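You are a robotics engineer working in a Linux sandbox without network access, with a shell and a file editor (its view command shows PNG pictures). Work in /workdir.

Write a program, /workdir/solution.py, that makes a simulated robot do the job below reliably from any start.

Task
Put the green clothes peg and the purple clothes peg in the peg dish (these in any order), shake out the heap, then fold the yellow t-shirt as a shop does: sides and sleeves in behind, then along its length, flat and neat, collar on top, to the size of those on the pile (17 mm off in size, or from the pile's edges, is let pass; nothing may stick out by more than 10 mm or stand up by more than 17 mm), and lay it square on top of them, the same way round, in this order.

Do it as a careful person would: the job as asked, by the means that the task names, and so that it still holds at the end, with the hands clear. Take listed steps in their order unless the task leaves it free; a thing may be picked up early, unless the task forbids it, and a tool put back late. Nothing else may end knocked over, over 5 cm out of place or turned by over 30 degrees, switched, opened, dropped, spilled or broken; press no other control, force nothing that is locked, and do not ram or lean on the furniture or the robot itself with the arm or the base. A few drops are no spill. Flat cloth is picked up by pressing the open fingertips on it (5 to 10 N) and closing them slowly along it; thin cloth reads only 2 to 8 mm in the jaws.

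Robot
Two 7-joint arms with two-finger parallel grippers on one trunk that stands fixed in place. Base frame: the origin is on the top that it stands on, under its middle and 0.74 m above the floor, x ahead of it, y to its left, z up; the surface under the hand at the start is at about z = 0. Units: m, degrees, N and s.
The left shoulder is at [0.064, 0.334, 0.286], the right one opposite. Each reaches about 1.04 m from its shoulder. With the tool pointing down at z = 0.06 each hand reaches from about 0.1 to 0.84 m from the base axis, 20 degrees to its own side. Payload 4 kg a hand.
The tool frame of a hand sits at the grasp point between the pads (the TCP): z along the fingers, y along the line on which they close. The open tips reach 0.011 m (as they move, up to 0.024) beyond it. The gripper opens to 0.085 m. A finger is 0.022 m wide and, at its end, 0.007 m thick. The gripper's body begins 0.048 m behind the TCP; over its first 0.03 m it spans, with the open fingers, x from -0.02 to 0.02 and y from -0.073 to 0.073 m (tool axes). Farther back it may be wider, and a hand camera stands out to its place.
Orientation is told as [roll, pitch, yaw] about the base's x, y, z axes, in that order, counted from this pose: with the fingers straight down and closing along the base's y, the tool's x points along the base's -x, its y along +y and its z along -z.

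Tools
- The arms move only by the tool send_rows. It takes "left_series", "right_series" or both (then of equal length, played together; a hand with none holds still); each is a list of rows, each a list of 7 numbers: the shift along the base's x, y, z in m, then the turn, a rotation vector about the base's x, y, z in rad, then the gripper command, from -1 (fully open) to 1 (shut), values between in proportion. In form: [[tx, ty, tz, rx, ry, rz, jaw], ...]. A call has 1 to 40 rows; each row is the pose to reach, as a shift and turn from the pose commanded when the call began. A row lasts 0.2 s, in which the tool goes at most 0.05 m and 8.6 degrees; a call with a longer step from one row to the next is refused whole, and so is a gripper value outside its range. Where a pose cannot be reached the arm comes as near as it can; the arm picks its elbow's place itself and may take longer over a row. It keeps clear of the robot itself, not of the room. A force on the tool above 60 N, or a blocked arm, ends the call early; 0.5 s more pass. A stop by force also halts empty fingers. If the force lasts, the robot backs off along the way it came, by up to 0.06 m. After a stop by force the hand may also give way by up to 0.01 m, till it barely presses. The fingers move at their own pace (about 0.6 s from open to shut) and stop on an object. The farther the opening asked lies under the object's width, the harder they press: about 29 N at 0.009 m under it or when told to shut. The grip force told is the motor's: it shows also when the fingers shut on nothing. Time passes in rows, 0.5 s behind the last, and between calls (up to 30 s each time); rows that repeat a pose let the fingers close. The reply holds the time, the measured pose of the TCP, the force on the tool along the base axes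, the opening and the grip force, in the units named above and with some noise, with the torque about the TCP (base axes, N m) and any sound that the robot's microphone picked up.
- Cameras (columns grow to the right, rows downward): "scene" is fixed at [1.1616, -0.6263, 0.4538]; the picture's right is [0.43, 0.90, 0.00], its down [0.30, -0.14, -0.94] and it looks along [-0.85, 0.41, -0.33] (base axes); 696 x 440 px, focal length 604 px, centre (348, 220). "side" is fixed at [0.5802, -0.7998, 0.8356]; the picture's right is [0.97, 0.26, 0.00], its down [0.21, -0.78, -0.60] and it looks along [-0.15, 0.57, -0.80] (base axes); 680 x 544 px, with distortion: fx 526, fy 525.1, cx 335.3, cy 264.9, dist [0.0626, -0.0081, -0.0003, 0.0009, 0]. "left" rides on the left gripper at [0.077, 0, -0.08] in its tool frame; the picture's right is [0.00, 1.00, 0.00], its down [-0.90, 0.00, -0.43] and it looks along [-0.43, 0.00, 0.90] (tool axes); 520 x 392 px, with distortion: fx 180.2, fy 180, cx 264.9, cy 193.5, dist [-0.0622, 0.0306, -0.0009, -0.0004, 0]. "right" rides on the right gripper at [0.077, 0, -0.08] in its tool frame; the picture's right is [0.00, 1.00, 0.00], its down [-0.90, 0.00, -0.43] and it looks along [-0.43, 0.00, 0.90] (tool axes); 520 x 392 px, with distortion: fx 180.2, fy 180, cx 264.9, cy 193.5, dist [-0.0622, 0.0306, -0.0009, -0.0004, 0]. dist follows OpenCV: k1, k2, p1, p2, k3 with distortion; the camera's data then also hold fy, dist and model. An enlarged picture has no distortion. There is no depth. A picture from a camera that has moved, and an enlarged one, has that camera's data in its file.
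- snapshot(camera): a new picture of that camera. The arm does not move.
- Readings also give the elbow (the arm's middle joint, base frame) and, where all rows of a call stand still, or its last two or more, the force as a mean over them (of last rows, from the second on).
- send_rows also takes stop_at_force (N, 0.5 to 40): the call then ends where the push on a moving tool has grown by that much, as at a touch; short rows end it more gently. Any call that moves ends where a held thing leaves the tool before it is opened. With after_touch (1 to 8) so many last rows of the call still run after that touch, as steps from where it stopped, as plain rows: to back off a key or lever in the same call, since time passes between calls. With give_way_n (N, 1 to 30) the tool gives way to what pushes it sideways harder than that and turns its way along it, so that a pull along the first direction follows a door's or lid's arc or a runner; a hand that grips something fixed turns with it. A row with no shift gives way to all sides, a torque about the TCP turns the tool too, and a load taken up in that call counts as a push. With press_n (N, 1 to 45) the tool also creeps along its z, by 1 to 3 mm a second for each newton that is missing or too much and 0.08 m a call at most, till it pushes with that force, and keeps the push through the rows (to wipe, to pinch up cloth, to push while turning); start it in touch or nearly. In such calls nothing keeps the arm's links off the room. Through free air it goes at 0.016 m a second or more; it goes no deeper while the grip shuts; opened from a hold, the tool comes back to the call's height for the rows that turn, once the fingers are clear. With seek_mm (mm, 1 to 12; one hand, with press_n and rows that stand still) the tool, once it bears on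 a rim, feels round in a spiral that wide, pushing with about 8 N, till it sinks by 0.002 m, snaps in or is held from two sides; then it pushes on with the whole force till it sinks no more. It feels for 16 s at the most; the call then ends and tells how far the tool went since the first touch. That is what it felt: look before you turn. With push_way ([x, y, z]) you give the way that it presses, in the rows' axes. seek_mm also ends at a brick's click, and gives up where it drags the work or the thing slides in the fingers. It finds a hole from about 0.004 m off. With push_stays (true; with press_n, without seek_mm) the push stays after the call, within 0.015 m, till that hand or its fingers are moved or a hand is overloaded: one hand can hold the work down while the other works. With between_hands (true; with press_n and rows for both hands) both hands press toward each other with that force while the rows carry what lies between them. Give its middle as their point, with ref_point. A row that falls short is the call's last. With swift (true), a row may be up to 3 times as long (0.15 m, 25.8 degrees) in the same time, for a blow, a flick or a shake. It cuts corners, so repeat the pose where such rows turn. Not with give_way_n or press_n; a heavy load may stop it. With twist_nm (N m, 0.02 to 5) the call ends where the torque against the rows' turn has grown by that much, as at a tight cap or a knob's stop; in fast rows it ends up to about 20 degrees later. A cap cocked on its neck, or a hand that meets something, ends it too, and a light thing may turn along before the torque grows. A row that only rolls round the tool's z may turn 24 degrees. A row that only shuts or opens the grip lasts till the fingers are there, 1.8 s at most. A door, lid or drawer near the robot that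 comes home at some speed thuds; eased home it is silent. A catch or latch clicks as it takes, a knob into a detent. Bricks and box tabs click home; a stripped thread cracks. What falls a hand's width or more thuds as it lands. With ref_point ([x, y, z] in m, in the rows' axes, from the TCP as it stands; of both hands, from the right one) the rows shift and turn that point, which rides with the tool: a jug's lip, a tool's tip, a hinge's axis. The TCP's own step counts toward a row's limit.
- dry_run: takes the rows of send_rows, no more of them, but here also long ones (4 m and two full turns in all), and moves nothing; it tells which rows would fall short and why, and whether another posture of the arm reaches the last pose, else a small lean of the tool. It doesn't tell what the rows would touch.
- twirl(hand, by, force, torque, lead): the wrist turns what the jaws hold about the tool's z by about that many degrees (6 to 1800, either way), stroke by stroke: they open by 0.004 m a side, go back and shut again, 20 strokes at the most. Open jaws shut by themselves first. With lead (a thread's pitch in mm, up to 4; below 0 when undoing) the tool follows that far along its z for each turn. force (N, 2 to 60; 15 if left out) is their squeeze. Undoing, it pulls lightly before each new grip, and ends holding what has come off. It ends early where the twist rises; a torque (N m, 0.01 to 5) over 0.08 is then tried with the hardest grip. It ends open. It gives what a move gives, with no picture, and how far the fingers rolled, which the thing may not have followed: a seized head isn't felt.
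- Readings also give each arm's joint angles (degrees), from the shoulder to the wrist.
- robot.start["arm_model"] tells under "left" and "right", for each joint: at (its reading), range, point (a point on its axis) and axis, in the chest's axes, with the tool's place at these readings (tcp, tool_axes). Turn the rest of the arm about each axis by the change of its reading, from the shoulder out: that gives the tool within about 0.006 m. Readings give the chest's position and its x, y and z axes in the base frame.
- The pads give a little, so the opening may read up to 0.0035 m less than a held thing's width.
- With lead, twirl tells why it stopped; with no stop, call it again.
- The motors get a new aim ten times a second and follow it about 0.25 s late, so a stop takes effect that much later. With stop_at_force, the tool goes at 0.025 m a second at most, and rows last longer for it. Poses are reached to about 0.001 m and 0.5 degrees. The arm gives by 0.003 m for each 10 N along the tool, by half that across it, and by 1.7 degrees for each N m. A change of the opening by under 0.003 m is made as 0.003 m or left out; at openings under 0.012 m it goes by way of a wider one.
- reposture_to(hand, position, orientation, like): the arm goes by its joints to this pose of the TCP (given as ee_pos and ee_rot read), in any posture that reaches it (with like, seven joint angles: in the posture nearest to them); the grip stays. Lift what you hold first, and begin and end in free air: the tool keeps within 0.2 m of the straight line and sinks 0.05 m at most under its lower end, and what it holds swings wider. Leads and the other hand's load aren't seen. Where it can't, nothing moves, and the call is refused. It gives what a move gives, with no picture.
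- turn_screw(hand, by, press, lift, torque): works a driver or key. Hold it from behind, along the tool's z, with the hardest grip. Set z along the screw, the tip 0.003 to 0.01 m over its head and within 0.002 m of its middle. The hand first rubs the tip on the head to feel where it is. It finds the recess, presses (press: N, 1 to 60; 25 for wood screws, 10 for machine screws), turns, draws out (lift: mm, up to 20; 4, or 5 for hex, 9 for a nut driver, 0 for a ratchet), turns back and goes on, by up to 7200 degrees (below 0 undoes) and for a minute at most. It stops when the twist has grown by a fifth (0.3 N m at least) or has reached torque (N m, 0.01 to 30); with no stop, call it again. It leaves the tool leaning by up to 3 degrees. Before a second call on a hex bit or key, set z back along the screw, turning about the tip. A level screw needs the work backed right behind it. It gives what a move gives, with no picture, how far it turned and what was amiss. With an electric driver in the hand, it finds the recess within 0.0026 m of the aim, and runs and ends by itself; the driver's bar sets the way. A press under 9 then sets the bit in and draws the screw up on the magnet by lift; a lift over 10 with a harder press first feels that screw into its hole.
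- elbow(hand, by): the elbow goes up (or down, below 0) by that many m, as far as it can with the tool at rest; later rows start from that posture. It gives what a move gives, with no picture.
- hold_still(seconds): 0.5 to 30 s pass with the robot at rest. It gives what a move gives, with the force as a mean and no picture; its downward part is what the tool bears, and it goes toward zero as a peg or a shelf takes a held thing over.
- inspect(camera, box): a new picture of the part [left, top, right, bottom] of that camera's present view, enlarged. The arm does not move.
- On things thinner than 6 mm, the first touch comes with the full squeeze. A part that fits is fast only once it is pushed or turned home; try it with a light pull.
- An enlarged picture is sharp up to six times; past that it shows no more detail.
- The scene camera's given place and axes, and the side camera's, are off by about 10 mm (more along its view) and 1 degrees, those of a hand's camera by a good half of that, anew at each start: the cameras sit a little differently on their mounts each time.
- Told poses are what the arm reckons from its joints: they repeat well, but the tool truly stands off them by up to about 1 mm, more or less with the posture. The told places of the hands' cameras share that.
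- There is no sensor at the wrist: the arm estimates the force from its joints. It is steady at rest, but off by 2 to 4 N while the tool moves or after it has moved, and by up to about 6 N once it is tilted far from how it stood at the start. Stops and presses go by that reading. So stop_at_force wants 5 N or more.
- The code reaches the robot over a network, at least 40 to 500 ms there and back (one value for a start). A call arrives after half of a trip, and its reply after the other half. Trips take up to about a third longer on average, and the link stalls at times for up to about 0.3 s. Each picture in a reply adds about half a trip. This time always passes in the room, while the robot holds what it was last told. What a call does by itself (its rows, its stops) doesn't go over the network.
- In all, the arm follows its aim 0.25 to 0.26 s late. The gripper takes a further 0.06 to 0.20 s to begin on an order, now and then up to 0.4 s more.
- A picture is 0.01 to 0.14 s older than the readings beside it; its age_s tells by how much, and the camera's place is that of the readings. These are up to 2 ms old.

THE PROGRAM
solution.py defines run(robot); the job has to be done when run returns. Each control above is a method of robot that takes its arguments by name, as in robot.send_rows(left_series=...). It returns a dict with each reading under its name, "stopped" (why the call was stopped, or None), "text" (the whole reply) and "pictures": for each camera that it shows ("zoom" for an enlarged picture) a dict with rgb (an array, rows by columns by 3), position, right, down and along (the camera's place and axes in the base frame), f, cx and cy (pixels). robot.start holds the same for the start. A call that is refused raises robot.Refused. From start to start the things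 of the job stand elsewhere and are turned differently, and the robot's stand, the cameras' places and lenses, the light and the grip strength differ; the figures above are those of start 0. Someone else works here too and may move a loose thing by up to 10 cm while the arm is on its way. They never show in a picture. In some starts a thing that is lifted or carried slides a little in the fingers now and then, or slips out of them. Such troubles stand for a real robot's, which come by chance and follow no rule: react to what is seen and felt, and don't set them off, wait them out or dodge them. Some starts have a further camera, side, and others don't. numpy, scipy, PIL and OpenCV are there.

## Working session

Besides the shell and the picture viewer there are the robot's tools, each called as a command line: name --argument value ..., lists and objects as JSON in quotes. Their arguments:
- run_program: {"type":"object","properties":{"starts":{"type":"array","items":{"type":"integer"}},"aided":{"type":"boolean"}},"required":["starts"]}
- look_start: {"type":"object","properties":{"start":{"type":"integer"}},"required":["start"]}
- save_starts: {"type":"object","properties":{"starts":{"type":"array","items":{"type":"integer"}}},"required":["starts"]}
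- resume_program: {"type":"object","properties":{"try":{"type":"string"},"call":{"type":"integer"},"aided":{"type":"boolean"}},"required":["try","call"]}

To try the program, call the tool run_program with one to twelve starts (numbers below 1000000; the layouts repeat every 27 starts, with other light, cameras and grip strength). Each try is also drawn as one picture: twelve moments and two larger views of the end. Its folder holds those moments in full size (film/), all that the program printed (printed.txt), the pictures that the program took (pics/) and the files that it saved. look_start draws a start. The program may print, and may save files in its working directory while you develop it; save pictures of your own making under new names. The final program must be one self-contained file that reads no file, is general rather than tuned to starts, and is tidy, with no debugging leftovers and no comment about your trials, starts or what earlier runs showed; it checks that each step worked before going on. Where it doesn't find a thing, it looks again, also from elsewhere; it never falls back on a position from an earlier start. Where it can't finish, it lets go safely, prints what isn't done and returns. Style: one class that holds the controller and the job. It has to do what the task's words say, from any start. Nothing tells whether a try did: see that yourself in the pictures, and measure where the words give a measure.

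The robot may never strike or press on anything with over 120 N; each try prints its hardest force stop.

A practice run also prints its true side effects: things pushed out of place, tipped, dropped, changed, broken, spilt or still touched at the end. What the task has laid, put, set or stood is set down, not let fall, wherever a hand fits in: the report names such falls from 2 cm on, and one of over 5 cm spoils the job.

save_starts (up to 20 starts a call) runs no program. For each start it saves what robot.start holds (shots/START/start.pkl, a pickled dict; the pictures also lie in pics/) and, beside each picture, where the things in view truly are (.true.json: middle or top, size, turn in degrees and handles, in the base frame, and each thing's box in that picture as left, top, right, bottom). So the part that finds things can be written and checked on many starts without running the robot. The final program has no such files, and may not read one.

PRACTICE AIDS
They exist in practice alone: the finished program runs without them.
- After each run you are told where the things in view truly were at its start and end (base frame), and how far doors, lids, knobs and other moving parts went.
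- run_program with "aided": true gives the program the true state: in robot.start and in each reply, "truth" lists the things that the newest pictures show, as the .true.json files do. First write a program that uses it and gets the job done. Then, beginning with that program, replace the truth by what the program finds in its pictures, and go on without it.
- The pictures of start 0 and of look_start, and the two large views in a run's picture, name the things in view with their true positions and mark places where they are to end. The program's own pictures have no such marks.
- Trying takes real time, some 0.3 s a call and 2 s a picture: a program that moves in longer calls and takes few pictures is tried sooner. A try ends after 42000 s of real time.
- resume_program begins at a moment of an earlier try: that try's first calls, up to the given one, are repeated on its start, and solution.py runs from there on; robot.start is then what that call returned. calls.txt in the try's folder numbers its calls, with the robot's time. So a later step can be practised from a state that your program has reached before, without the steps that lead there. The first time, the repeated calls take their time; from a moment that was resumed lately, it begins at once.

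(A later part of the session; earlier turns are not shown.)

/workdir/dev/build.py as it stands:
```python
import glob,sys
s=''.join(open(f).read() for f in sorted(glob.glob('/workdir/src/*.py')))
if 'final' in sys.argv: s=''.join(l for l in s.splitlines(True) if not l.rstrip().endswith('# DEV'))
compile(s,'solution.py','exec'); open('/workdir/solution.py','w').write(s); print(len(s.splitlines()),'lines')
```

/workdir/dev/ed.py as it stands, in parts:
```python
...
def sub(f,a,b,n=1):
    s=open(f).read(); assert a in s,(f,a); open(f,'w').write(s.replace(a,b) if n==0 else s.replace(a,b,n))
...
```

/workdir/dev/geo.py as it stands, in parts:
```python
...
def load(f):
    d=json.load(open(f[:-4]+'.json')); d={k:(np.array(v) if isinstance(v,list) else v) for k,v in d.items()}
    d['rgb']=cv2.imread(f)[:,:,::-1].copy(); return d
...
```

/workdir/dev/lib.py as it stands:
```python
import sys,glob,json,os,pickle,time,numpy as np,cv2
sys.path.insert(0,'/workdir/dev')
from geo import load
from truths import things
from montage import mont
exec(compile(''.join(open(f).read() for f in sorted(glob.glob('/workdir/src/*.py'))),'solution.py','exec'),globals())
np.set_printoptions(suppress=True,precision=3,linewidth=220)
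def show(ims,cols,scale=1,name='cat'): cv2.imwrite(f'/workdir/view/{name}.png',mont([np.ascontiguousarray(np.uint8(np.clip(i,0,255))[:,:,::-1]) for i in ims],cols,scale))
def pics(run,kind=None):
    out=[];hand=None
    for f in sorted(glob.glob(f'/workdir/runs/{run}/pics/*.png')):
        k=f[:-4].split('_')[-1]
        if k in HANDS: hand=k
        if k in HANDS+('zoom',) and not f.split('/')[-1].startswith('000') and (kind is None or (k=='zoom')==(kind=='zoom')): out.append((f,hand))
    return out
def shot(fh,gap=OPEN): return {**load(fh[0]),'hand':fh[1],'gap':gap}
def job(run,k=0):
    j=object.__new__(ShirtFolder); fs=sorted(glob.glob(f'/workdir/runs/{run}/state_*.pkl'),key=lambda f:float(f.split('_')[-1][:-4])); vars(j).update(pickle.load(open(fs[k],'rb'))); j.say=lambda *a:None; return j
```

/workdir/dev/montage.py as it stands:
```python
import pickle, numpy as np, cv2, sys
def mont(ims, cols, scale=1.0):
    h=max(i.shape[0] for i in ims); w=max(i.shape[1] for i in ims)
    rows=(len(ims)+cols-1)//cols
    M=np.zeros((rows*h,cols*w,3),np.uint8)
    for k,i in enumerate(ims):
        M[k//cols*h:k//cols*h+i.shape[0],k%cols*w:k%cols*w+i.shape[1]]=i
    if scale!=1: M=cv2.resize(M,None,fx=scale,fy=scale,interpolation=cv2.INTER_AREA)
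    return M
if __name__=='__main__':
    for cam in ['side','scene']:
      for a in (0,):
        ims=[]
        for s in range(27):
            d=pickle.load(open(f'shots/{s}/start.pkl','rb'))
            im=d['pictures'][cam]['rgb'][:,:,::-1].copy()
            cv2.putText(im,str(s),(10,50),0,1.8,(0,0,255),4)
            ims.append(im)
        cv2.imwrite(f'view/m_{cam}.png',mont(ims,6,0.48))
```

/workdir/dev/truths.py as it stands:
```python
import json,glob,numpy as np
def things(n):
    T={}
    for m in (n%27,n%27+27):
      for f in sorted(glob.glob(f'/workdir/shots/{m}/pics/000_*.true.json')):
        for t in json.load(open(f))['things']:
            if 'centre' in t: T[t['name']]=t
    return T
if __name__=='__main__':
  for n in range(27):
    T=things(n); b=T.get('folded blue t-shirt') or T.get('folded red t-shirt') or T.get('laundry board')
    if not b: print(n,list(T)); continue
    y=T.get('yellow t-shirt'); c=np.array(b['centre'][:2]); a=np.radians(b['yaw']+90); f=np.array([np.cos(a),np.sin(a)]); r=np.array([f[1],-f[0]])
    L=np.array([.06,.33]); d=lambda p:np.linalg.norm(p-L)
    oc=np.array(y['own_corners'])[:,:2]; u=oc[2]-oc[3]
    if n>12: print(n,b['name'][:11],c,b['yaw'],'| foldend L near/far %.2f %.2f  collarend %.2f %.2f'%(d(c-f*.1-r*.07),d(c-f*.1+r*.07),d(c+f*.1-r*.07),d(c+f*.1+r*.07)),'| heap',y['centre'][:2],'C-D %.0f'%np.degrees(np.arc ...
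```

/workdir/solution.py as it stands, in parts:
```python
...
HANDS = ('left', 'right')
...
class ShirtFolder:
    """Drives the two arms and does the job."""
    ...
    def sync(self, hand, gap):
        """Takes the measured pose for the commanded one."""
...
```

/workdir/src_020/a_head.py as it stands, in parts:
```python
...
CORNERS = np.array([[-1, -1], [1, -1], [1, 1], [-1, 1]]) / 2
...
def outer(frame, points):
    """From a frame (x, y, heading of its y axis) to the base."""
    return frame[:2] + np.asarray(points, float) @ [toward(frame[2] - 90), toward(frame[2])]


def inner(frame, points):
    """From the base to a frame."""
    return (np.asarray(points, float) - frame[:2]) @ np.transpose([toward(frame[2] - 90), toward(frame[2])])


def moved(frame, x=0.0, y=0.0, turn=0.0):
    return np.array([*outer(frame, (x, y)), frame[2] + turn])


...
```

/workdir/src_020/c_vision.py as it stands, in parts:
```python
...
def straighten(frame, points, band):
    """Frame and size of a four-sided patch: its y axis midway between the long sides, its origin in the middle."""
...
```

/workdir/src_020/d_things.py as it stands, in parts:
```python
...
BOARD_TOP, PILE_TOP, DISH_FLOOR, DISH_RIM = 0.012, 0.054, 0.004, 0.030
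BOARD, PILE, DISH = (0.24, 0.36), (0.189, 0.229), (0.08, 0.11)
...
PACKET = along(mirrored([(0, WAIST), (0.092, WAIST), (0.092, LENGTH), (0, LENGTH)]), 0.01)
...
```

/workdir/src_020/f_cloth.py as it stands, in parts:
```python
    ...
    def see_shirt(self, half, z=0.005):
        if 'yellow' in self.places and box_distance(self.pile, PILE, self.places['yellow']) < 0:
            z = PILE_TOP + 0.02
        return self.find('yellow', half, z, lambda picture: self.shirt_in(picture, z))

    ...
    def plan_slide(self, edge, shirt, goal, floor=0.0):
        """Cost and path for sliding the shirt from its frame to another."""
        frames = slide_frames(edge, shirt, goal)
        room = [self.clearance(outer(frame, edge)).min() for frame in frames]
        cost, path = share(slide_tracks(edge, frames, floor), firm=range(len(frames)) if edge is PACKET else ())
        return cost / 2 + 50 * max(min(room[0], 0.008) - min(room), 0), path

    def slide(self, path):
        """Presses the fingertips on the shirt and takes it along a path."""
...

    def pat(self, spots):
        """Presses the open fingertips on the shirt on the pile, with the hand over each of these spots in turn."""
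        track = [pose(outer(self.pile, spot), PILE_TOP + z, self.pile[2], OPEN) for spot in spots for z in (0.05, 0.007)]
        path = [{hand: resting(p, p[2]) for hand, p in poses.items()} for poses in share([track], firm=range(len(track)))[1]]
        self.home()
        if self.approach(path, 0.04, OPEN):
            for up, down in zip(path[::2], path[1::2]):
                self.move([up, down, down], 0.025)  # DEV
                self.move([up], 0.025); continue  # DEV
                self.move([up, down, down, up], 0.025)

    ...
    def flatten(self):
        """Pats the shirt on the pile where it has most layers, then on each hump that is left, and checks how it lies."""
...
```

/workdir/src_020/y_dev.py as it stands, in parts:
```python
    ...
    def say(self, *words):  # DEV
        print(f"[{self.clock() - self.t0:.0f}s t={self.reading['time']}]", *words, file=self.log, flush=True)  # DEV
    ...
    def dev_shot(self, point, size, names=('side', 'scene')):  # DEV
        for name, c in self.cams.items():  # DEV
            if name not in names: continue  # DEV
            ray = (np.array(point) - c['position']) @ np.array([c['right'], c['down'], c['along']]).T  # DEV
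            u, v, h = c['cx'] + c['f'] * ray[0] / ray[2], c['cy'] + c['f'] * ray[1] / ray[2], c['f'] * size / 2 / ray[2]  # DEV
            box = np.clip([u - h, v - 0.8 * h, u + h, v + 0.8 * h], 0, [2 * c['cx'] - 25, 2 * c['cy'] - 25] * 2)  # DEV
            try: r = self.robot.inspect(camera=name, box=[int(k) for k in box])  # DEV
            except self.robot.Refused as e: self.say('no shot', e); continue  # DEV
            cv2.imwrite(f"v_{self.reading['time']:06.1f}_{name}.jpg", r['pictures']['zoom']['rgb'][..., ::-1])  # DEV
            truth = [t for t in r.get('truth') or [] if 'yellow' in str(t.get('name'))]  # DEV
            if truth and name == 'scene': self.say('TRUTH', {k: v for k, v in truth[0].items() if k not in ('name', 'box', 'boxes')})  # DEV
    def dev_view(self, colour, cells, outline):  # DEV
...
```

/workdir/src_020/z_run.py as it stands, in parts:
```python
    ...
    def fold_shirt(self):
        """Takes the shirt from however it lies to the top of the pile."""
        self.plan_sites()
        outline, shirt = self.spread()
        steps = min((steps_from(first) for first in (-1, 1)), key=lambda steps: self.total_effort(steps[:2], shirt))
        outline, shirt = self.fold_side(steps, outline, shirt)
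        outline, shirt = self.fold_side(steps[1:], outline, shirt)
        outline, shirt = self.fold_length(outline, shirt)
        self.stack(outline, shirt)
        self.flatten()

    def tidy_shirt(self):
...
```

```bash
cd /workdir && cat src/a_head.py src/b_arms.py; sed -n 172,357p src/e_job.py
```

```text
"""Puts two pegs in their dish, spreads a heaped t-shirt, folds it and lays it on the pile."""
import itertools
import re
from collections import namedtuple

import cv2
import numpy as np
from scipy import ndimage
from scipy.optimize import least_squares
from scipy.spatial.transform import Rotation
DEBUG = []  # DEV


# ---------------------------------------------------------------- plane geometry

CORNERS = np.array([[-1, -1], [1, -1], [1, 1], [-1, 1]]) / 2


def unit(v):
    return np.asarray(v, float) / max(np.linalg.norm(v), 1e-9)


def heading(v):
    return np.degrees(np.arctan2(v[1], v[0]))


def toward(angle):
    return np.array([np.cos(np.radians(angle)), np.sin(np.radians(angle))])


def wrap(angle):
    return (angle + 180) % 360 - 180


def outer(frame, points):
    """From a frame (x, y, heading of its y axis) to the base."""
    return frame[:2] + np.asarray(points, float) @ [toward(frame[2] - 90), toward(frame[2])]


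def inner(frame, points):
    """From the base to a frame."""
    return (np.asarray(points, float) - frame[:2]) @ np.transpose([toward(frame[2] - 90), toward(frame[2])])


def moved(frame, x=0.0, y=0.0, turn=0.0):
    return np.array([*outer(frame, (x, y)), frame[2] + turn])


def box_distance(frame, size, points):
    """How far points lie outside a rectangle round the frame's origin; below 0 inside."""
    over = np.abs(inner(frame, points)) - np.asarray(size) / 2
    return np.linalg.norm(np.maximum(over, 0), axis=-1) + np.minimum(over.max(-1), 0)


def tight_box(points):
    """Frame and size of the least rectangle round points, its y axis along the longer side."""
    centre, size, turn = cv2.minAreaRect(np.float32(points * 1000))
    return np.array([*np.divide(centre, 1000), turn + 90 * (size[0] < size[1])]), np.sort(size) / 1000


# ---------------------------------------------------------------- the arms
# A pose is [fingertip x, y, z, lean toward x, lean toward y, yaw, opening], in m and degrees.

HANDS = ('left', 'right')
SHOULDER = {'left': np.array([0.06, 0.33, 0.286]), 'right': np.array([0.06, -0.33, 0.286])}
UPPER_ARM, FOREARM, HAND = 0.421, 0.314, 0.333
OPEN = 0.085
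LENS = np.array([0.077, 0, -0.091])     # a hand's camera, in tool axes from the open fingertips
# Balls (x, y, z, radius) that enclose a hand, in tool axes from the fingertips, and the trunk.
HAND_BALLS = np.array([[0, 0, -0.035, 0.022], [0, 0.032, -0.08, 0.026], [0, -0.032, -0.08, 0.026],
                       [0, 0, -0.125, 0.042], [0, 0, -0.18, 0.045], [0, 0, -0.25, 0.047], [0, 0, -0.325, 0.058],
                       [0.08, 0, -0.108, 0.028], [-0.055, 0.025, -0.175, 0.024], [-0.055, -0.025, -0.175, 0.024]])
TRUNK_BALLS = np.array([[-0.1 * z, 0, z, 0.058 if z < 0.1 else 0.038] for z in np.arange(0.03, 0.9, 0.06)]
                       + [[0.06, y, z, 0.05 if z < 0.2 else 0.062]
                          for y in (-0.33, 0.33) for z in (0.04, 0.12, 0.2, 0.286)])
ELBOW = len(HAND_BALLS) + 3     # the elbow's place among the balls of an arm
LEANS = np.array([(x, y) for x in range(-48, 49, 6) for y in range(-48, 49, 6) if np.hypot(x, y) < 50]
                 + [toward(angle) * lean for angle in range(0, 360, 15) for lean in (56, 64)])


def pose(xy, z, closing, gap=0.0, lean=(0, 0)):
    """A pose whose fingers close along the heading `closing`."""
    return np.array([xy[0], xy[1], z, lean[0], lean[1], closing - 90, gap], float)


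def changed(p, shift=(0, 0, 0), **new):
    p = p.copy()
    p[:3] += shift
    for name, value in new.items():
        p[dict(xy=slice(0, 2), z=2, lean=slice(3, 5), yaw=5, gap=6)[name]] = value
    return p


REST = {'left': pose((0.40, 0.30), 0.34, 270, OPEN), 'right': pose((0.40, -0.30), 0.34, 270, OPEN)}
ASIDE = {'left': changed(REST['left'], xy=(0.30, 0.42)), 'right': changed(REST['right'], xy=(0.30, -0.42))}


def turn_of(p):
    zero = np.zeros(p.shape[:-1])
    return (Rotation.from_rotvec(np.stack([p[..., 4], -p[..., 3], zero], -1), degrees=True)
            * Rotation.from_rotvec(np.stack([zero, zero, p[..., 5]], -1), degrees=True))


def tool_axes(p):
    return turn_of(p).as_matrix() * [-1, 1, -1]


def tip_reach(gap):
    """How far the fingertips stand beyond the TCP at this opening."""
    return np.interp(gap, [0, 0.02, 0.04, 0.06, OPEN], [0.0243, 0.0236, 0.0215, 0.0179, 0.011])


def tcp_of(p):
    return p[:3] - tool_axes(p)[:, 2] * tip_reach(p[6])


def resting(p, z):
    """The pose raised or lowered till the lowest corner of its fingertips is at height z."""
    return changed(p, z=z + np.abs(tool_axes(p)[2, :2]) @ [0.011, p[6] / 2 + 0.004])


def roll_of(hand, p):
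    """The wrist's roll from the middle of its range."""
    return p[..., 5] - 180 - heading((p[..., :2] - SHOULDER[hand][:2]).T)


def shortfall(lack):
    """What is lacking, and a little for coming close to lacking something."""
    return np.maximum(lack, 0) + 0.06 * np.clip(lack + 0.02, 0, 0.02)


def overlap(a, b):
    """By how much two sets of balls lack their clearance."""
    apart = np.linalg.norm(a[..., :, None, :3] - b[..., None, :, :3], axis=-1) - a[..., :, None, 3] - b[..., None, :, 3]
    return shortfall(0.02 - apart.min((-1, -2)))


def arm_model(hand, poses):
    """How far each pose is from what the arm can do (m), and the balls that enclose the arm there."""
    axes, shoulder = tool_axes(poses), SHOULDER[hand]
    wrist = poses[:, :3] - HAND * axes[:, :, 2]
    out = wrist - shoulder
    far, level = np.linalg.norm(out, axis=1), np.hypot(out[:, 0], out[:, 1]) + 1e-9
    pitch = np.arctan2(out[:, 2], level) + np.arccos(
        np.clip((far ** 2 + UPPER_ARM ** 2 - FOREARM ** 2) / (2 * far * UPPER_ARM), -1, 1))
    elbow = shoulder + UPPER_ARM * np.c_[out[:, :2] * (np.cos(pitch) / level)[:, None], np.sin(pitch)]
    forearm = (wrist - elbow) / np.linalg.norm(wrist - elbow, axis=1)[:, None]
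    bend = np.degrees(np.arccos(np.clip((forearm * axes[:, :, 2]).sum(1), -1, 1)))
    hinge = np.cross(forearm, axes[:, :, 2])
    hinge *= (np.sign(hinge[:, 1] * out[:, 0] - hinge[:, 0] * out[:, 1]) / (np.linalg.norm(hinge, axis=1) + 1e-9))[:, None]
    roll = np.degrees(np.arccos(np.clip(-(hinge * axes[:, :, 1]).sum(1), -1, 1)))
    links = [wrist + (elbow - wrist) * k for k in (0.25, 0.5, 0.75, 1)] + [elbow + (shoulder - elbow) * k for k in (0.2, 0.4, 0.6)]
    centres = np.concatenate([poses[:, None, :3] + HAND_BALLS[:, :3] @ axes.transpose(0, 2, 1), np.stack(links, 1)], 1)
    radii = np.r_[HAND_BALLS[:, 3], 0.045, 0.045, 0.048, 0.06, 0.048, 0.048, 0.048]
    balls = np.concatenate([centres, np.broadcast_to(radii[:, None], centres.shape[:2] + (1,))], 2)
    lack = np.array([far - 0.714, 0.26 - far, 0.138 - level, 0.002 * (bend - 108), 0.002 * (12 - bend),
                     0.002 * (roll - 160), 0.002 * (np.hypot(*poses[:, 3:5].T) - 54), 0.012 - (centres[:, 1:, 2] - radii[1:]).min(1)])
    return shortfall(lack).sum(0) + 2.5 * overlap(balls, TRUNK_BALLS), balls


def ease(poses, firm=False):
    """Cost and poses with the least leans that let the hands be there together. Firm: keep both fingertips level."""
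    best = {}
    for hand, p in poses.items():
        tries = np.tile(p, (len(LEANS), 1))
        tries[:, 3:5] += LEANS @ [toward(p[5] + 90), toward(p[5])]
        lack, balls = arm_model(hand, tries)
        cost = 40 * lack + (1 + firm) * (np.hypot(*LEANS.T) / 400 + (LEANS ** 2).sum(1) / 20000) + firm * np.abs(LEANS[:, 0]) / 15
        keep = np.argsort(cost)[:40]
        best[hand] = tries[keep], cost[keep], balls[keep]
    if len(best) == 1:
        return best[hand][1][0], {hand: best[hand][0][0]}
    (left, left_cost, left_balls), (right, right_cost, right_balls) = best['left'], best['right']
    cost = left_cost[:, None] + right_cost
    if overlap(left_balls[0], right_balls[0]):
        cost += 40 * overlap(left_balls[:, None], right_balls[None])
    i, j = np.unravel_index(cost.argmin(), cost.shape)
    return cost[i, j], {'left': left[i], 'right': right[j]}


def between(path, step=0.04, turn=10):
    """A path (a list of poses by hand) cut into steps."""
    dense = [path[0]]
    for a, b in zip(path, path[1:]):
        count = 1 + int(max(max(np.linalg.norm(b[h][:3] - a[h][:3]) / step,
                                np.linalg.norm(b[h][3:6] - a[h][3:6]) / turn) for h in a))
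        dense += [{h: a[h] + (b[h] - a[h]) * k / count for h in a} for k in range(1, count + 1)]
    return dense


def strain(path):
    """By how much the arms fall short or come too near each other at each step along a path."""
    dense = between(path)
    arms = [arm_model(hand, np.array([step[hand] for step in dense])) for hand in dense[0]]
    return sum(arm[0] for arm in arms) + (overlap(arms[0][1], arms[1][1]) if len(arms) > 1 else 0)


def share(tracks, hands=HANDS, firm=(0,), flips=(0, 180)):
    """Cost and path of the easiest way to give each track (a list of poses) to a hand."""
    best = np.inf, None
    for names in itertools.permutations(hands, len(tracks)):
        for turns in itertools.product(flips, repeat=len(tracks)):
            given = {hand: np.array(track) for hand, track in zip(names, tracks)}
            for (hand, track), turn in zip(given.items(), turns):
                roll = roll_of(hand, track[0])
                track[:, 5] += wrap(roll + turn) - roll
            roll = [np.abs(roll_of(hand, track)).max() for hand, track in given.items()]
            far = sum(np.linalg.norm(track[0, :3] - SHOULDER[hand]) for hand, track in given.items())
            cost, path = sum(roll) / 5000 + (max(roll) > 175) * 100 + far / 5 * (len(tracks) == 1), []
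            for k in range(len(tracks[0])):
                if cost >= best[0]:
                    break
                more, poses = ease({hand: track[k] for hand, track in given.items()}, k in firm)
                cost, path = cost + more, path + [poses]
            else:
                best = min(best, (cost + 40 * strain(path).max(), path), key=lambda found: found[0])
    return best


def handiness(pairs):
    """Roughly how far the two arms are from being at each of many pairs of poses, the better way round (m)."""
    arms = {(hand, k, turn): arm_model(hand, pairs[:, k] + [0, 0, 0, 0, 0, turn, 0])
            for hand, k, turn in itertools.product(HANDS, (0, 1), (0, 180))}
    ways = [(arms['left', k, a], arms['right', 1 - k, b]) for k, a, b in itertools.product((0, 1), (0, 180), (0, 180))]
    return np.min([left[0] + right[0] + overlap(left[1], right[1]) for left, right in ways], 0)


def carry(track):
    """Cost and path of the easiest way for one hand to follow a track while what it holds stays level."""
    best = np.inf, None
    for hand, turn in itertools.product(HANDS, (0, 180)):
        poses = np.array(track)
        poses[:, 5] += wrap(roll_of(hand, poses[0]) + turn) - roll_of(hand, poses[0])
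        tries = np.repeat(poses[:, None], len(LEANS), 1)
        for p in tries:
            p[:, 3:5] = LEANS @ [toward(p[0, 5] + 90), toward(p[0, 5])] / 2
        roll = np.abs(roll_of(hand, poses)).max()
        cost = (sum(40 * arm_model(hand, p)[0] for p in tries) + np.hypot(*LEANS.T) / 400 + np.abs(LEANS[:, 0]) / 200
                + roll / 5000 + (roll > 165) * 100)
        best = min(best, (cost.min(), [{hand: p} for p in tries[:, cost.argmin()]]), key=lambda found: found[0])
    return best


def viewpoints(hand, point, distance):
    """Poses from which the clear part of the hand's picture is centred on a point, and how awkward each is."""
    out = heading(point[:2] - SHOULDER[hand][:2])
    poses = np.array([pose((0, 0), 0, out + yaw + 90, OPEN, toward(out) * tilt + toward(out + yaw + 180) * 8)
                      for yaw in range(30, 331, 15) for tilt in range(-24, 50, 4)])
    axes = tool_axes(poses)
    sight = axes @ unit([-0.14, 0, 1])
    poses[:, :3] = point - distance * sight - axes @ LENS
    lack, balls = arm_model(hand, poses)
    return poses, 40 * lack + np.degrees(np.arccos(np.clip(-sight[:, 2], -1, 1))) / 100, balls

    def survey(self):
        """Looks over the whole counter: calibrates the cameras and notes roughly where the things are."""
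        self.say('survey')  # DEV
        shots, cells = [], raster((0.35, 0), 0.85, 0.002)
        stops = [((0.36, 0.28), 0.40, 180, (0, 12)), ((0.42, 0.24), 0.44, 270, (0, 0)), ((0.54, 0.24), 0.44, 270, (26, 0)),
                 ((0.38, 0.20), 0.40, 360, (0, 0)), ((0.34, 0.22), 0.22, 230, (0, 0)), ((0.42, 0.32), 0.42, 300, (10, 16))]
        for count, (xy, z, closing, lean) in enumerate(stops * 2, 1):
            flip = np.array([1, -1])
            self.go(ease({'left': pose(xy, z, closing, OPEN, lean),
                          'right': pose(xy * flip, z, 540 - closing, OPEN, lean * flip)})[1])
            shots = shots[-10:] + [(hand, self.picture(hand)) for hand in HANDS]
            if count % len(stops) == 0:
                self.fix, matches, error = calibrate(shots)
                self.say('calibrated', matches, error, self.fix)  # DEV
                if matches > 150 and error < 0.001:
                    break
        else:
            raise RuntimeError('the cameras cannot be calibrated')
        views = [top_view(picture, self.fix[hand], cells, 0) for hand, picture in shots]
        self.counter, self.counter_size, bare = find_counter(views, cells)
        for hand in HANDS:
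            self.grey[hand] = np.median(np.vstack([colour[seen & bare] for (colour, seen), shot in zip(views, shots)
                                                   if shot[0] == hand]), 0)
        self.places = {}
        for name, z in ('yellow', 0.02), ('blue', PILE_TOP), ('green', 0.025), ('purple', 0.025):
            votes = sum(blur(tinted(self.view(picture, cells, z)[0], name), 2) for _, picture in shots)
            votes *= self.on_counter(cells, -0.1)
            if votes.max() > 0.8:
                patches = ndimage.label(votes > 0.45 * votes.max())[0]
                self.places[name] = cells[patches == patches.flat[votes.argmax()]].mean(0)
        if 'yellow' in self.places:     # the counter goes on behind the shirt
            for half in 0.2, 0.3:
                picture = self.look(self.places['yellow'], half)
                views.append(top_view(picture, self.fix[picture['hand']], cells, 0))
            self.counter, self.counter_size, _ = find_counter(views, cells)
        self.say('counter', self.counter, self.counter_size, self.places, self.grey)  # DEV

    def find(self, name, half, z, measure):
        """Looks at the thing of this colour until `measure` makes something of the picture, surveying anew if need be."""
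        for attempt in range(4):
            if attempt == 2 or name not in self.places:
                self.survey()
            if name in self.places:
                found = measure(self.look(self.places[name], half + 0.1 * (attempt % 2), z))
                if found is not None:
                    return found
        raise RuntimeError(f'the {name} thing is not to be found')

    def measure_pile(self, picture):
        """Notes the frames of the pile and of its board."""
        cells = raster(self.places['blue'], 0.36, 0.001)
        colour, seen = self.view(picture, cells, PILE_TOP - 0.012)
        blue = largest(opened(tinted(colour, 'blue') & self.on_counter(cells, -0.08), 2))
        if blue.sum() < 5000:
            return None
        self.places['blue'] = cells[blue].mean(0)
        if blue.sum() < 30000 or (ndimage.binary_dilation(blue, iterations=3) & ~seen).any():
            return None
        self.pile = find_pile(cells[blue])
        self.board = moved(self.pile, *BOARD_UNDER_PILE)
        self.say('pile', self.pile, 'board', self.board)  # DEV
        return self.pile

    # ------------------------------------------------------------ the pegs

    def floor_at(self, point):
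        return BOARD_TOP if box_distance(self.board, BOARD, point[:2]) < 0.012 else 0.0

    def in_bounds(self, cells):
        """Where a peg or the dish can be: on the counter, or on the board, which may hide the counter's end."""
        return self.on_counter(cells, -0.03) | (box_distance(self.board, BOARD, cells) < 0.04)

    def dish_in(self, picture, near, half, guess=None):
        cells = raster(near, half, 0.001)
        colour, seen = self.view(picture, cells, BOARD_TOP + DISH_RIM)
        seen &= self.in_bounds(cells)
        frame, score = find_dish(colour, seen, cells, guess) if seen.any() else (None, 0)
        self.say('dish', frame, score)  # DEV
        return frame if score > (0.98 if guess is None else 0.66) else None

    def peg_in(self, picture, name):
        cells = raster(self.places[name], 0.25, 0.001)
        peg = find_peg(self.view(picture, cells, 0.025)[0], cells, name, self.in_bounds(cells))
        if peg:
            self.places[name] = peg[0][:2]
        return peg

    def find_the_dish(self):
        """Looks for the dish where it was, or else on the board's free end, then from straight above it."""
        half = 0.2 if self.dish is None else 0.14
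        for _ in range(6):
            near = self.board[:2] * 2 - self.pile[:2] if self.dish is None else self.dish[:2]
            picture = self.look(near, half, BOARD_TOP + DISH_RIM)
            frame = self.dish_in(picture, near, half)
            if frame is None:
                half = min(half + 0.08, 0.34)
            else:
                self.dish = frame
                if np.linalg.norm(frame[:2] - near) < 0.02 and half < 0.15:
                    return picture
                half = 0.14
        raise RuntimeError('the peg dish is not to be found')

    def peg_grip(self, frame, points, others, margin):
        """Where on a peg, and how wide open, the fingers pass best between it, the other peg and the dish with a margin."""
        best = -np.inf, None
        for lengthwise, across, gap in itertools.product((0, -0.007, 0.007, -0.014, 0.014), np.arange(-4, 5, 2) / 1000, (0.024, 0.03, 0.036)):
            grip = moved(frame, across, lengthwise)
            room = []
            for side in -1, 1:
                finger = moved(grip, side * (gap / 2 + 0.004))
                room += [box_distance(finger, (0.008, 0.022), np.vstack([points, *others])).min(),
                         box_distance(self.dish, DISH, outer(finger, CORNERS * (0.008, 0.022))).min() - margin]
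            score = min(*room, 0.008) - 0.1 * abs(lengthwise) - 0.2 * abs(across)
            if score > best[0]:
                best = score, (grip, gap)
        return best[1]

    def dish_slot(self, name, pegs):
        """The frame in the dish in which a peg is to lie: along it, on the side that the other peg leaves free."""
        inside = [inner(self.dish, pegs[other][0][:2]) for other in pegs if other != name]
        taken = [x for x, y in inside if abs(x) < DISH[0] / 2 and abs(y) < DISH[1] / 2]
        return moved(self.dish, -0.015 * np.copysign(1, taken[0]) if taken else 0.013)

    def put_peg(self, name, pegs, failures):
        """One try at carrying a peg into the dish."""
        self.say('put', name)  # DEV
        frame, points = pegs[name]
        others = [pegs[other][1] for other in pegs if other != name]
        low, high = self.floor_at(frame) + 0.003, BOARD_TOP + DISH_RIM + 0.012
        slot, options = self.dish_slot(name, pegs), []
        for turn in wrap(2 * (slot[2] - frame[2])) / 2 + np.array([0, -180, 180]):
            cost, path = carry([pose(frame, low, frame[2] + 90), pose(slot, high, frame[2] + 90 + turn)])
            options.append((cost + abs(turn) / 1500, path))
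        path = min(options, key=lambda option: option[0])[1]
        (hand, first), = path[0].items()
        last = path[1][hand]
        self.approach([{hand: changed(first, -0.03 * tool_axes(first)[:, 0])}] + path, 0.075, 0.04)
        peg = self.peg_in(self.picture(hand), name)
        if not peg or np.linalg.norm(peg[0][:2] - frame[:2]) > 0.012 or abs(wrap(2 * (peg[0][2] - frame[2]))) > 30:
            return
        grip, gap = self.peg_grip(*peg, others, 0.002 * (1 + failures))
        first = changed(first, xy=grip[:2], yaw=first[5] + wrap(2 * (grip[2] - first[5])) / 2, gap=gap)
        first[2] += np.abs(tool_axes(first)[2, :2]) @ [0.011, 0.012]
        back = -tool_axes(first)[:, 2]
        if (self.move([{hand: changed(first, back * 0.05)}]) and self.move([{hand: first}], stop_at_force=10)
                and self.move([{hand: changed(first, gap=0)}] * 3) and self.holds_peg(hand)):
            self.move([{hand: changed(first, z=high, gap=0)}], 0.02)
            if not self.lower_peg(hand, last, (grip - peg[0])[:2] @ toward(first[5]), first[2] - self.floor_at(frame)):
                self.move([self.shifted([hand], z=high), {hand: changed(first, z=high, gap=0)}], 0.03)
                self.move([{hand: changed(first, gap=0)}], stop_at_force=8)
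        self.move([self.shifted([hand], gap=min(self.reading[hand + '_finger_gap'] + 0.008, gap))] * 3)
        self.move([self.shifted([hand], -0.06 * tool_axes(self.at[hand])[:, 2])], 0.03)

    def holds_peg(self, hand):
        return 0.006 < self.reading[hand + '_finger_gap'] < 0.024

    def lower_peg(self, hand, over, off_centre, height):
        """Looks at the dish once more and sets the held peg down in it. False if the peg is still held above it."""
        self.move([{hand: changed(over, -0.04 * tool_axes(over)[:, 0] * [1, 1, 0] + [0, 0, 0.008])}], 0.03)
        if not self.holds_peg(hand):
            return True
        if self.dish_in(self.picture(hand), self.dish[:2], 0.1, self.dish) is None:
            return False
        over = changed(over, xy=over[:2] + off_centre * toward(over[5]))
        floor = self.floor_at(self.dish) + DISH_FLOOR + height
        self.move([{hand: over}], 0.03)
        self.move([{hand: changed(over, z=floor + 0.0005)}], stop_at_force=8)
        return self.at[hand][2] < floor + 0.012

    def tidy_pegs(self):
        tried = []
        for _ in range(10):
            picture = self.find_the_dish()
            pegs = {name: self.peg_in(picture, name) if name in self.places else None for name in PEGS}
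            for name in PEGS:
                pegs[name] = pegs[name] or self.find(name, 0.14, 0.025, lambda shot: self.peg_in(shot, name))
            loose = [name for name in PEGS if np.percentile(box_distance(self.dish, DISH, pegs[name][1]), 98) > -0.002]
            self.say('pegs', {n: p[0] for n, p in pegs.items()}, loose)  # DEV
            if not loose:
                return
            name = max(loose, key=lambda peg: np.linalg.norm(pegs[peg][0][:2] - self.dish[:2]))
            self.put_peg(name, pegs, tried.count(name))
            tried.append(name)
        raise RuntimeError('the pegs are not both in the dish')
```

```bash
cd /workdir/dev && cat > gain.py <<'E'
from lib import *
def overhang(outline, frame):
    p=inner(frame,outline); return np.r_[-p.min(0),p.max(0)]-np.tile(PILE,2)/2
def square(outline, pile):
    frames=[moved(pile,turn=t) for t in np.arange(-20,20.1,.5)]
    ext=[np.percentile(inner(f,outline),(3,97),axis=0) for f in frames]
    k=np.argmin([np.ptp(e,axis=0).sum() for e in ext])
    f=frames[k]; p=inner(f,outline)
    return moved(f,*((np.percentile(p[:,0],3)+np.percentile(p[:,0],97))/2,(np.percentile(p[:,1],3)+p[:,1].max())/2))
for run in sorted(glob.glob('/workdir/runs/01[679]_*')+glob.glob('/workdir/runs/020*')):
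    fs=sorted(glob.glob(run+'/stereo*'))
    if not fs: continue
    pics,fix,outline,pile,z=pickle.load(open(fs[-1],'rb'))
    if z<.05: continue
    f=square(outline,pile); g=straighten(pile,outline,(.12,.82))[0]
    print(f"{run.split('/')[-1]:13s}",np.int32(overhang(outline,pile)*1e3),'->',np.int32(overhang(outline,f)*1e3),np.int32(inner(pile,f[:2])*1e3),round(f[2]-pile[2],1),'|',np.int32(overhang(outline,g)*1e3),np.int32(inner(pile,g[:2])*1e3),round(g[2]-pile[2],1))
E
python3 gain.py; grep -n "" ../runs/020_start50/calls.txt | sed -n '205,262p' | tr '\n' ';' | cut -c1-2500; grep -n "" ../runs/020_start107/calls.txt | sed -n '225,275p' | tr '\n' ';' | cut -c1-2500
```

```text
016_start144  [-3  2 -1 -3] -> [-2  0 -2  0] [ 0 -2] 0.0 | [-3  0 -2  0] [ 0 -2] -0.9
016_start223  [ 1  2  3 -9] -> [ 2 -2  1 -3] [ 0 -4] -2.0 | [ 2 -3  1 -3] [ 1 -6] 0.0
016_start27   [ -5   5   5 -12] -> [ 0 -1 -1 -3] [ 6 -7] -1.0 | [-2  0 -3  0] [ 6 -8] -3.8
016_start31   [-3 13  5  0] -> [0 6 0 5] [ 4 -5] -5.0 | [1 5 0 5] [ 4 -6] -2.6
016_start48   [-3  0 -4 -6] -> [-3 -3 -4 -4] [ 0 -2] -0.5 | [-3 -3 -4 -3] [ 0 -3] -0.6
017_start29   [-12  18   7 -14] -> [-1  2 -2  1] [ 10 -15] 0.5 | [-3  3 -3  3] [ 10 -16] -1.6
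017_start35   [-1 -5  8  1] -> [ 2  0  2 -1] [4 4] -2.0 | [1 0 3 0] [3 4] -2.6
017_start47   [  5  12  -3 -13] -> [-1 -2 -2 -2] [-1 -8] 6.0 | [-2 -3 -1 -2] [-2 -9] 5.2
017_start53   [11 -5  0  1] -> [ 4 -2  3 -3] [-1  4] 5.5 | [ 4 -2  2 -2] [0 4] 5.9
017_start55   [ 2  4  0 -8] -> [ 1 -1  1 -1] [-2 -6] -1.0 | [ 0 -2  2 -2] [-2 -6] -0.1
019_start30   [-7  2  2 -6] -> [-2 -1 -2 -2] [ 4 -4] -0.5 | [-3 -1 -1 -1] [ 4 -4] 0.5
019_start46   [ 0  0 -2  1] -> [ 0  1 -1  0] [-1  0] -0.5 | [ 0  2 -1  2] [0 1] -2.1
019_start56   [ 6 -2  5 -4] -> [ 3 -4  3 -5] [ 0 -1] -2.5 | [ 4 -4  2 -4] [ 0 -1] -4.2
019_start69   [ 3 -4  5 -4] -> [ 2 -3  3 -4] [1 0] -2.0 | [ 2 -2  2 -2] [0 0] -4.5
019_start74   [ 3 10 -3 -4] -> [0 3 0 2] [-3 -7] -0.5 | [0 4 0 4] [-3 -7] -1.2
020_start107  [16  0  0 -6] -> [ 8  0  8 -2] [-8 -2] -1.0 | [ 7 -2 10 -2] [-7 -4] 2.6
020_start33   [ 8  5 -8  0] -> [0 1 0 0] [-10  -3] 3.5 | [0 0 0 0] [-9 -3] 3.4
020_start41   [ 4 11  0 -6] -> [0 1 0 1] [ 0 -5] -4.5 | [0 1 0 1] [ 0 -6] -3.7
020_start50   [-6  4 18  7] -> [4 4 3 3] [11  3] -7.0 | [4 3 3 3] [11  2] -6.8
020_start51   [ 5  8 -3 -7] -> [ 0 -1  0 -2] [-3 -8] 3.5 | [ 0 -1  0 -1] [-3 -8] 2.4
020_start75   [-1  3  1  2] -> [0 3 0 1] [1 0] 0.5 | [ 0  5 -1  5] [1 0] -2.2
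205:205 392.8 s hold_still;206:206 392.9 s snapshot;207:207 393.0 s inspect;208:208 393.6 s inspect;209:209 393.8 s inspect;210:210 396.2 s send_rows;211:211 397.3 s hold_still;212:212 397.4 s snapshot;213:213 397.5 s inspect;214:214 403.4 s reposture_to;215:215 406.1 s reposture_to;216:216 410.6 s send_rows;217:217 411.8 s hold_still;218:218 411.9 s snapshot;219:219 412.1 s snapshot;220:220 413.3 s send_rows;221:221 415.4 s send_rows;222:222 417.5 s send_rows;223:223 419.8 s send_rows;224:224 423.4 s send_rows;225:225 426.2 s send_rows;226:226 428.8 s elbow;227:227 430.4 s hold_still;228:228 430.5 s inspect;229:229 430.7 s inspect;230:230 434.2 s send_rows;231:231 437.2 s send_rows;232:232 440.5 s send_rows;233:233 450.3 s reposture_to;234:234 455.3 s reposture_to;235:235 458.3 s send_rows;236:236 459.9 s send_rows;237:237 460.9 s send_rows;238:238 462.6 s send_rows;239:239 463.6 s send_rows;240:240 465.4 s send_rows;241:241 466.4 s send_rows;242:242 468.2 s send_rows;243:243 469.2 s send_rows;244:244 470.8 s send_rows;245:245 471.8 s send_rows;246:246 473.6 s send_rows;247:247 474.6 s send_rows;248:248 476.5 s send_rows;249:249 477.6 s hold_still;250:250 477.7 s snapshot;251:251 477.8 s inspect;252:252 478.4 s inspect;253:253 478.6 s inspect;254:254 480.1 s send_rows;255:255 481.2 s hold_still;256:256 481.3 s snapshot;257:257 481.4 s inspect;258:258 482.5 s send_rows;259:259 483.6 s hold_still;260:260 483.7 s snapshot;261:261 483.9 s inspect;262:262 485.9 s reposture_to;
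225:225 453.0 s inspect;226:226 455.3 s send_rows;227:227 456.5 s hold_still;228:228 456.6 s snapshot;229:229 456.9 s inspect;230:230 490.5 s reposture_to;231:231 493.1 s reposture_to;232:232 502.2 s send_rows;233:233 503.4 s hold_still;234:234 503.6 s snapshot;235:235 503.8 s snapshot;236:236 505.4 s send_rows;237:237 506.9 s send_rows;238:238 508.6 s send_rows;239:239 510.2 s send_rows;240:240 513.9 s send_rows;241:241 517.2 s send_rows;242:242 518.8 s hold_still;243:243 519.0 s inspect;244:244 519.3 s inspect;245:245 522.0 s send_rows;246:246 524.6 s send_rows;247:247 527.8 s send_rows;248:248 529.3 s send_rows;249:249 532.7 s reposture_to;250:250 536.8 s reposture_to;251:251 539.2 s send_rows;252:252 540.9 s send_rows;253:253 542.0 s send_rows;254:254 543.6 s send_rows;255:255 544.7 s send_rows;256:256 546.6 s send_rows;257:257 547.7 s send_rows;258:258 549.5 s send_rows;259:259 550.6 s send_rows;260:260 552.3 s send_rows;261:261 553.3 s send_rows;262:262 555.2 s send_rows;263:263 556.3 s send_rows;264:264 558.2 s send_rows;265:265 559.4 s hold_still;266:266 559.5 s snapshot;267:267 559.8 s inspect;268:268 560.7 s inspect;269:269 561.0 s inspect;270:270 562.6 s send_rows;271:271 563.8 s hold_still;272:272 563.9 s snapshot;273:273 564.1 s inspect;274:274 565.3 s send_rows;275:275 566.5 s hold_still;
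```

```bash
cd /workdir/dev && cat ed.py && python3 - <<'E'
from ed import *
sub(F,'''    def pat(self, spots):''','''    def square_up(self):
        """Slides the shirt on the pile till its corners are over those of the others."""
        for _ in range(3):
            outline = self.see_shirt(0.18)[0]
            shirt = straighten(self.pile, outline, (0.12, 0.82))[0]
            off = np.linalg.norm(outer(shirt, CORNERS * PILE) - outer(self.pile, CORNERS * PILE), axis=1).max()
            self.say('square', np.round(inner(self.pile, shirt[:2]) * 1000, 1), round(shirt[2] - self.pile[2], 1), round(off * 1000), np.int32(1000 * (np.r_[-inner(self.pile, outline).min(0), inner(self.pile, outline).max(0)] - np.tile(PILE, 2) / 2)))  # DEV
            if off < 0.009:
                break
            self.slide(self.plan_slide(PACKET, *(moved(frame, *-PACKET.mean(0)) for frame in (shirt, self.pile)), PILE_TOP)[1])

    def pat(self, spots):''')
sub(Z,'''        self.flatten()
''','''        self.square_up()
        self.flatten()
''')
sub(Y,"""            if truth and name == 'scene': self.say('TRUTH',""","""            if name == 'scene': self.say('BLUE', [(t['centre'], t.get('yaw')) for t in r.get('truth') or [] if 'blue' in str(t.get('name'))])  # DEV
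            if truth and name == 'scene': self.say('TRUTH',""")
E
cd .. && python3 dev/build.py && grep -h TRUTH runs/017_start53/log.txt | tail -1 | cut -c1-600; python3 - <<'E'
import pickle
s=pickle.load(open('/workdir/runs/020_start50/state_478.pkl','rb')); print({k:(v if k not in('outline','drapes','cams') else '..') for k,v in s.items()})
E
ls runs/020_start50
```

```text
import re
D='/workdir/src/d_things.py'; F='/workdir/src/f_cloth.py'; B='/workdir/src/b_arms.py'; J='/workdir/src/e_job.py'; Z='/workdir/src/z_run.py'; Y='/workdir/src/y_dev.py'; V='/workdir/src/c_vision.py'
def sub(f,a,b,n=1):
    s=open(f).read(); assert a in s,(f,a); open(f,'w').write(s.replace(a,b) if n==0 else s.replace(a,b,n))
def cut(f,a,b,new):
    s=open(f).read(); i=s.index(a); j=s.index(b,i) if b else len(s); open(f,'w').write(s[:i]+new+s[j:])
def knobs(text):
    s=open(Z).read(); open(Z,'w').write(re.sub(r'KNOBS = .*','KNOBS = dict('+text+')  # DEV',s))
1635 lines
[6280s t=611.7] TRUTH {'centre': [0.403, -0.134, 0.065], 'corners': [[0.48, -0.236, 0.07], [0.503, -0.04, 0.063], [0.326, -0.022, 0.063], [0.312, -0.219, 0.062]], 'top_z': 0.083, 'own_corners': [[0.343, -0.026, 0.057], [0.446, -0.04, 0.055], [0.357, -0.092, 0.068], [0.461, -0.125, 0.063]], 'lies_open': 0.28, 'neck': [0.415, -0.022, 0.055]}
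{'still': True, 'at': {'left': array([ 4.00259543e-01,  3.00500071e-01,  3.27120035e-01, -9.99998477e-02,
        1.74532837e-04,  1.79900000e+02,  2.40000000e-02]), 'right': array([ 4.13735968e-01, -1.23258179e-01,  2.94597803e-01,  7.97894180e+00,
       -5.80075642e-01,  1.75841865e+02,  8.50000000e-02])}, 'fix': {'left': array([-0.0060342 , -0.00667771, -0.0032449 ,  0.00480197, -0.00488063,
        0.00368646]), 'right': array([ 3.82120132e-03,  2.53970320e-03, -1.50944815e-03,  3.89526778e-03,
       -1.53679998e-05,  1.36235521e-03])}, 'grey': {'left': array([130.5293 , 126.15234, 121.07764], dtype=float32), 'right': array([128.28125 , 125.96094 , 119.796875], dtype=float32)}, 'counter': array([ 0.23799994, -0.01000006,  0.        ]), 'counter_size': array([0.80799988, 0.87599988]), 'board': array([ 0.47658389, -0.17691633, 90.07197716]), 'pile': array([ 0.47732452, -0.12788112, 91.47197716]), 'dish': array([ 0.53167615, -0.3053766 ,  0.        ]), 'places': {'yellow': array([ 0.48649678, -0.13127635]), 'blue': array([ 0.47739678, -0.12998232]), 'green': array([ 0.53236899, -0.32301877]), 'purple': array([ 0.53247865, -0.29041663])}, 'sites': [(np.float64(2.845865879604234), array([   0.63205676,    0.22501765, -180.        ])), (np.float64(3.652008958871746), array([ 0.23835495,  0.16492224, 15.        ])), (np.float64(3.694317012510024), array([  0.57415419,   0.18995634, 165.        ])), (np.float64(4.152848989602776), array([1.48423572e-01, 3.58986105e-02, 4.50000000e+01])), (np.float64(4.475407701264945), array([   0.46345822,    0.24104367, -150.        ])), (np.float64(5.065959708461337), array([ 0.12404178,  0.04645633, 30.        ]))], 'drapes': '..', 'shaken': True, 'number': 50, 'variant': 1, 'has_side': True, 'cams': '..', 'outline': '..'}
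calls.txt
film
film.png
log.txt
pics
printed.txt
solution.py
state_173.pkl
state_223.pkl
state_266.pkl
state_298.pkl
state_330.pkl
state_363.pkl
state_393.pkl
state_397.pkl
state_478.pkl
state_501.pkl
state_68.pkl
stereo_0483.6.pkl
stereo_0506.7.pkl
v_0172.7_a.jpg
v_0172.7_scene.jpg
v_0172.7_side.jpg
v_0210.1_scene.jpg
v_0210.1_side.jpg
v_0222.8_a.jpg
v_0222.8_scene.jpg
v_0222.8_side.jpg
v_0251.5_scene.jpg
v_0251.5_side.jpg
v_0266.5_a.jpg
v_0266.5_scene.jpg
v_0266.5_side.jpg
v_0298.5_a.jpg
v_0298.5_scene.jpg
v_0298.5_side.jpg
v_0329.8_a.jpg
v_0329.8_scene.jpg
v_0329.8_side.jpg
v_0363.1_a.jpg
v_0363.1_scene.jpg
v_0363.1_side.jpg
v_0392.8_a.jpg
v_0392.8_scene.jpg
v_0392.8_side.jpg
v_0430.4_scene.jpg
v_0430.4_side.jpg
v_0477.6_a.jpg
v_0477.6_scene.jpg
v_0477.6_side.jpg
v_0500.7_a.jpg
v_0500.7_scene.jpg
v_0500.7_side.jpg
```

```bash
cd /workdir && cat > dev/resumed.py <<'E'
"""resumed.py state.pkl 'code' : solution.py with a run() that restores the state and runs the code on j"""
import sys,pickle,subprocess,numpy as np
subprocess.run(['python3','/workdir/dev/build.py'])
s=pickle.load(open(sys.argv[1],'rb'))
keep={k:s[k] for k in('fix','grey','counter','counter_size','board','pile','dish','places','shaken','cams','has_side')}
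np.set_printoptions(legacy='1.25',precision=8,threshold=100000)
body='\n'.join('    '+l for l in sys.argv[2].strip('\n').split('\n'))
open('/workdir/solution.py','a').write(f'''

def run(robot):
    from numpy import array, float32
    j = ShirtFolder(robot); vars(j).update({keep!r})
    for h in HANDS: j.sync(h, j.reading[h + '_finger_gap'])
{body}
    print(f'took {{j.clock() - j.t0:.0f}} s', '.' * 1300)
''')
E
python3 dev/resumed.py runs/020_start50/state_478.pkl "
j.square_up()
j.flatten()
j.withdraw()" && tail -32 solution.py | cut -c1-200 && python3 -c "
import ast;ast.parse(open('solution.py').read())"
```

```text
1635 lines
        try:
            self.home()
            self.survey()
            self.find('blue', 0.24, PILE_TOP, self.measure_pile)
            self.keep()  # DEV
            for step in self.tidy_pegs, self.tidy_shirt:
                step()
                todo.pop(0)
        except Exception as trouble:
            self.say('TROUBLE', __import__('traceback').format_exc())  # DEV
            print(f'Not done: {" and ".join(todo)} ({trouble}).')
        self.withdraw()
        print(f'took {self.clock() - self.t0:.0f} s', '.' * 1300)  # DEV


KNOBS = dict()  # DEV


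def run(robot):
    ShirtFolder(robot).run()


def run(robot):
    from numpy import array, float32
    j = ShirtFolder(robot); vars(j).update({'fix': {'left': array([-0.0060342 , -0.00667771, -0.0032449 ,  0.00480197, -0.00488063,
        0.00368646]), 'right': array([ 3.82120132e-03,  2.53970320e-03, -1.50944815e-03,  3.89526778e-03,
       -1.53679998e-05,  1.36235521e-03])}, 'grey': {'left': array([130.5293 , 126.15234, 121.07764], dtype=float32), 'right': array([128.28125 , 125.96094 , 119.796875], dtype=float32)}, 'counter': a
    for h in HANDS: j.sync(h, j.reading[h + '_finger_gap'])
    j.square_up()
    j.flatten()
    j.withdraw()
    print(f'took {j.clock() - j.t0:.0f} s', '.' * 1300)
```

resume_program --try "020_start50" --call 232 --aided true

```text
start 50: the program ran to its end; ended at 569 s after 90 calls; force stops 0; side effects: none; picture: runs/021_start50/film.png
truly, at the start (base frame, m): green clothes peg middle [0.378, -0.307, 0.021], turned 0.0 degrees; peg dish top [0.53, -0.307, 0.016], turned 180.0 degrees; purple clothes peg middle [0.428, -0.307, 0.021], turned 0.0 degrees; yellow t-shirt middle [0.428, 0.243, 0.032], its own corners (two of the hem, then the upper outer ends) [[0.425, 0.163, 0.001], [0.424, 0.236, 0.001], [0.531, 0.283, 0.001], [0.346, 0.195, 0.001]], the middle of its top edge [0.459, 0.324, 0.005], 21% lying open; peg dish middle [0.53, -0.307, 0.027], turned 0.0 degrees; laundry board middle [0.474, -0.177, 0.006], turned 0.0 degrees; folded blue t-shirt middle [0.476, -0.126, 0.043], turned 0.0 degrees; folded red t-shirt middle [0.475, -0.118, 0.022], turned -1.0 degrees
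truly, at the end (base frame, m): green clothes peg middle [0.53, -0.322, 0.025], turned -88.0 degrees; peg dish top [0.53, -0.306, 0.016], turned 180.0 degrees; purple clothes peg middle [0.53, -0.29, 0.025], turned -89.0 degrees; yellow t-shirt middle [0.483, -0.145, 0.066], its own corners (two of the hem, then the upper outer ends) [[0.443, -0.07, 0.055], [0.565, -0.063, 0.056], [0.451, -0.106, 0.064], [0.521, -0.099, 0.064]], the middle of its top edge [0.48, -0.015, 0.055], 30% lying open; peg dish middle [0.53, -0.306, 0.027], turned 0.0 degrees; folded blue t-shirt middle [0.476, -0.126, 0.043], turned 0.0 degrees; laundry board middle [0.474, -0.177, 0.006], turned 0.0 degrees; folded red t-shirt middle [0.475, -0.118, 0.022], turned -1.0 degrees
The shirt lies on the pile, its edges within 10 mm of the others and flat to 9 mm.
took 1426 s ....................................................................................................................................................................................................................................................................................................................................................................................................................................................................................................................................................................................................................................................................................................................................................................................................................................................................................................................................................................................................................................................................................................................................................................................................................................................................................................................................................
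```

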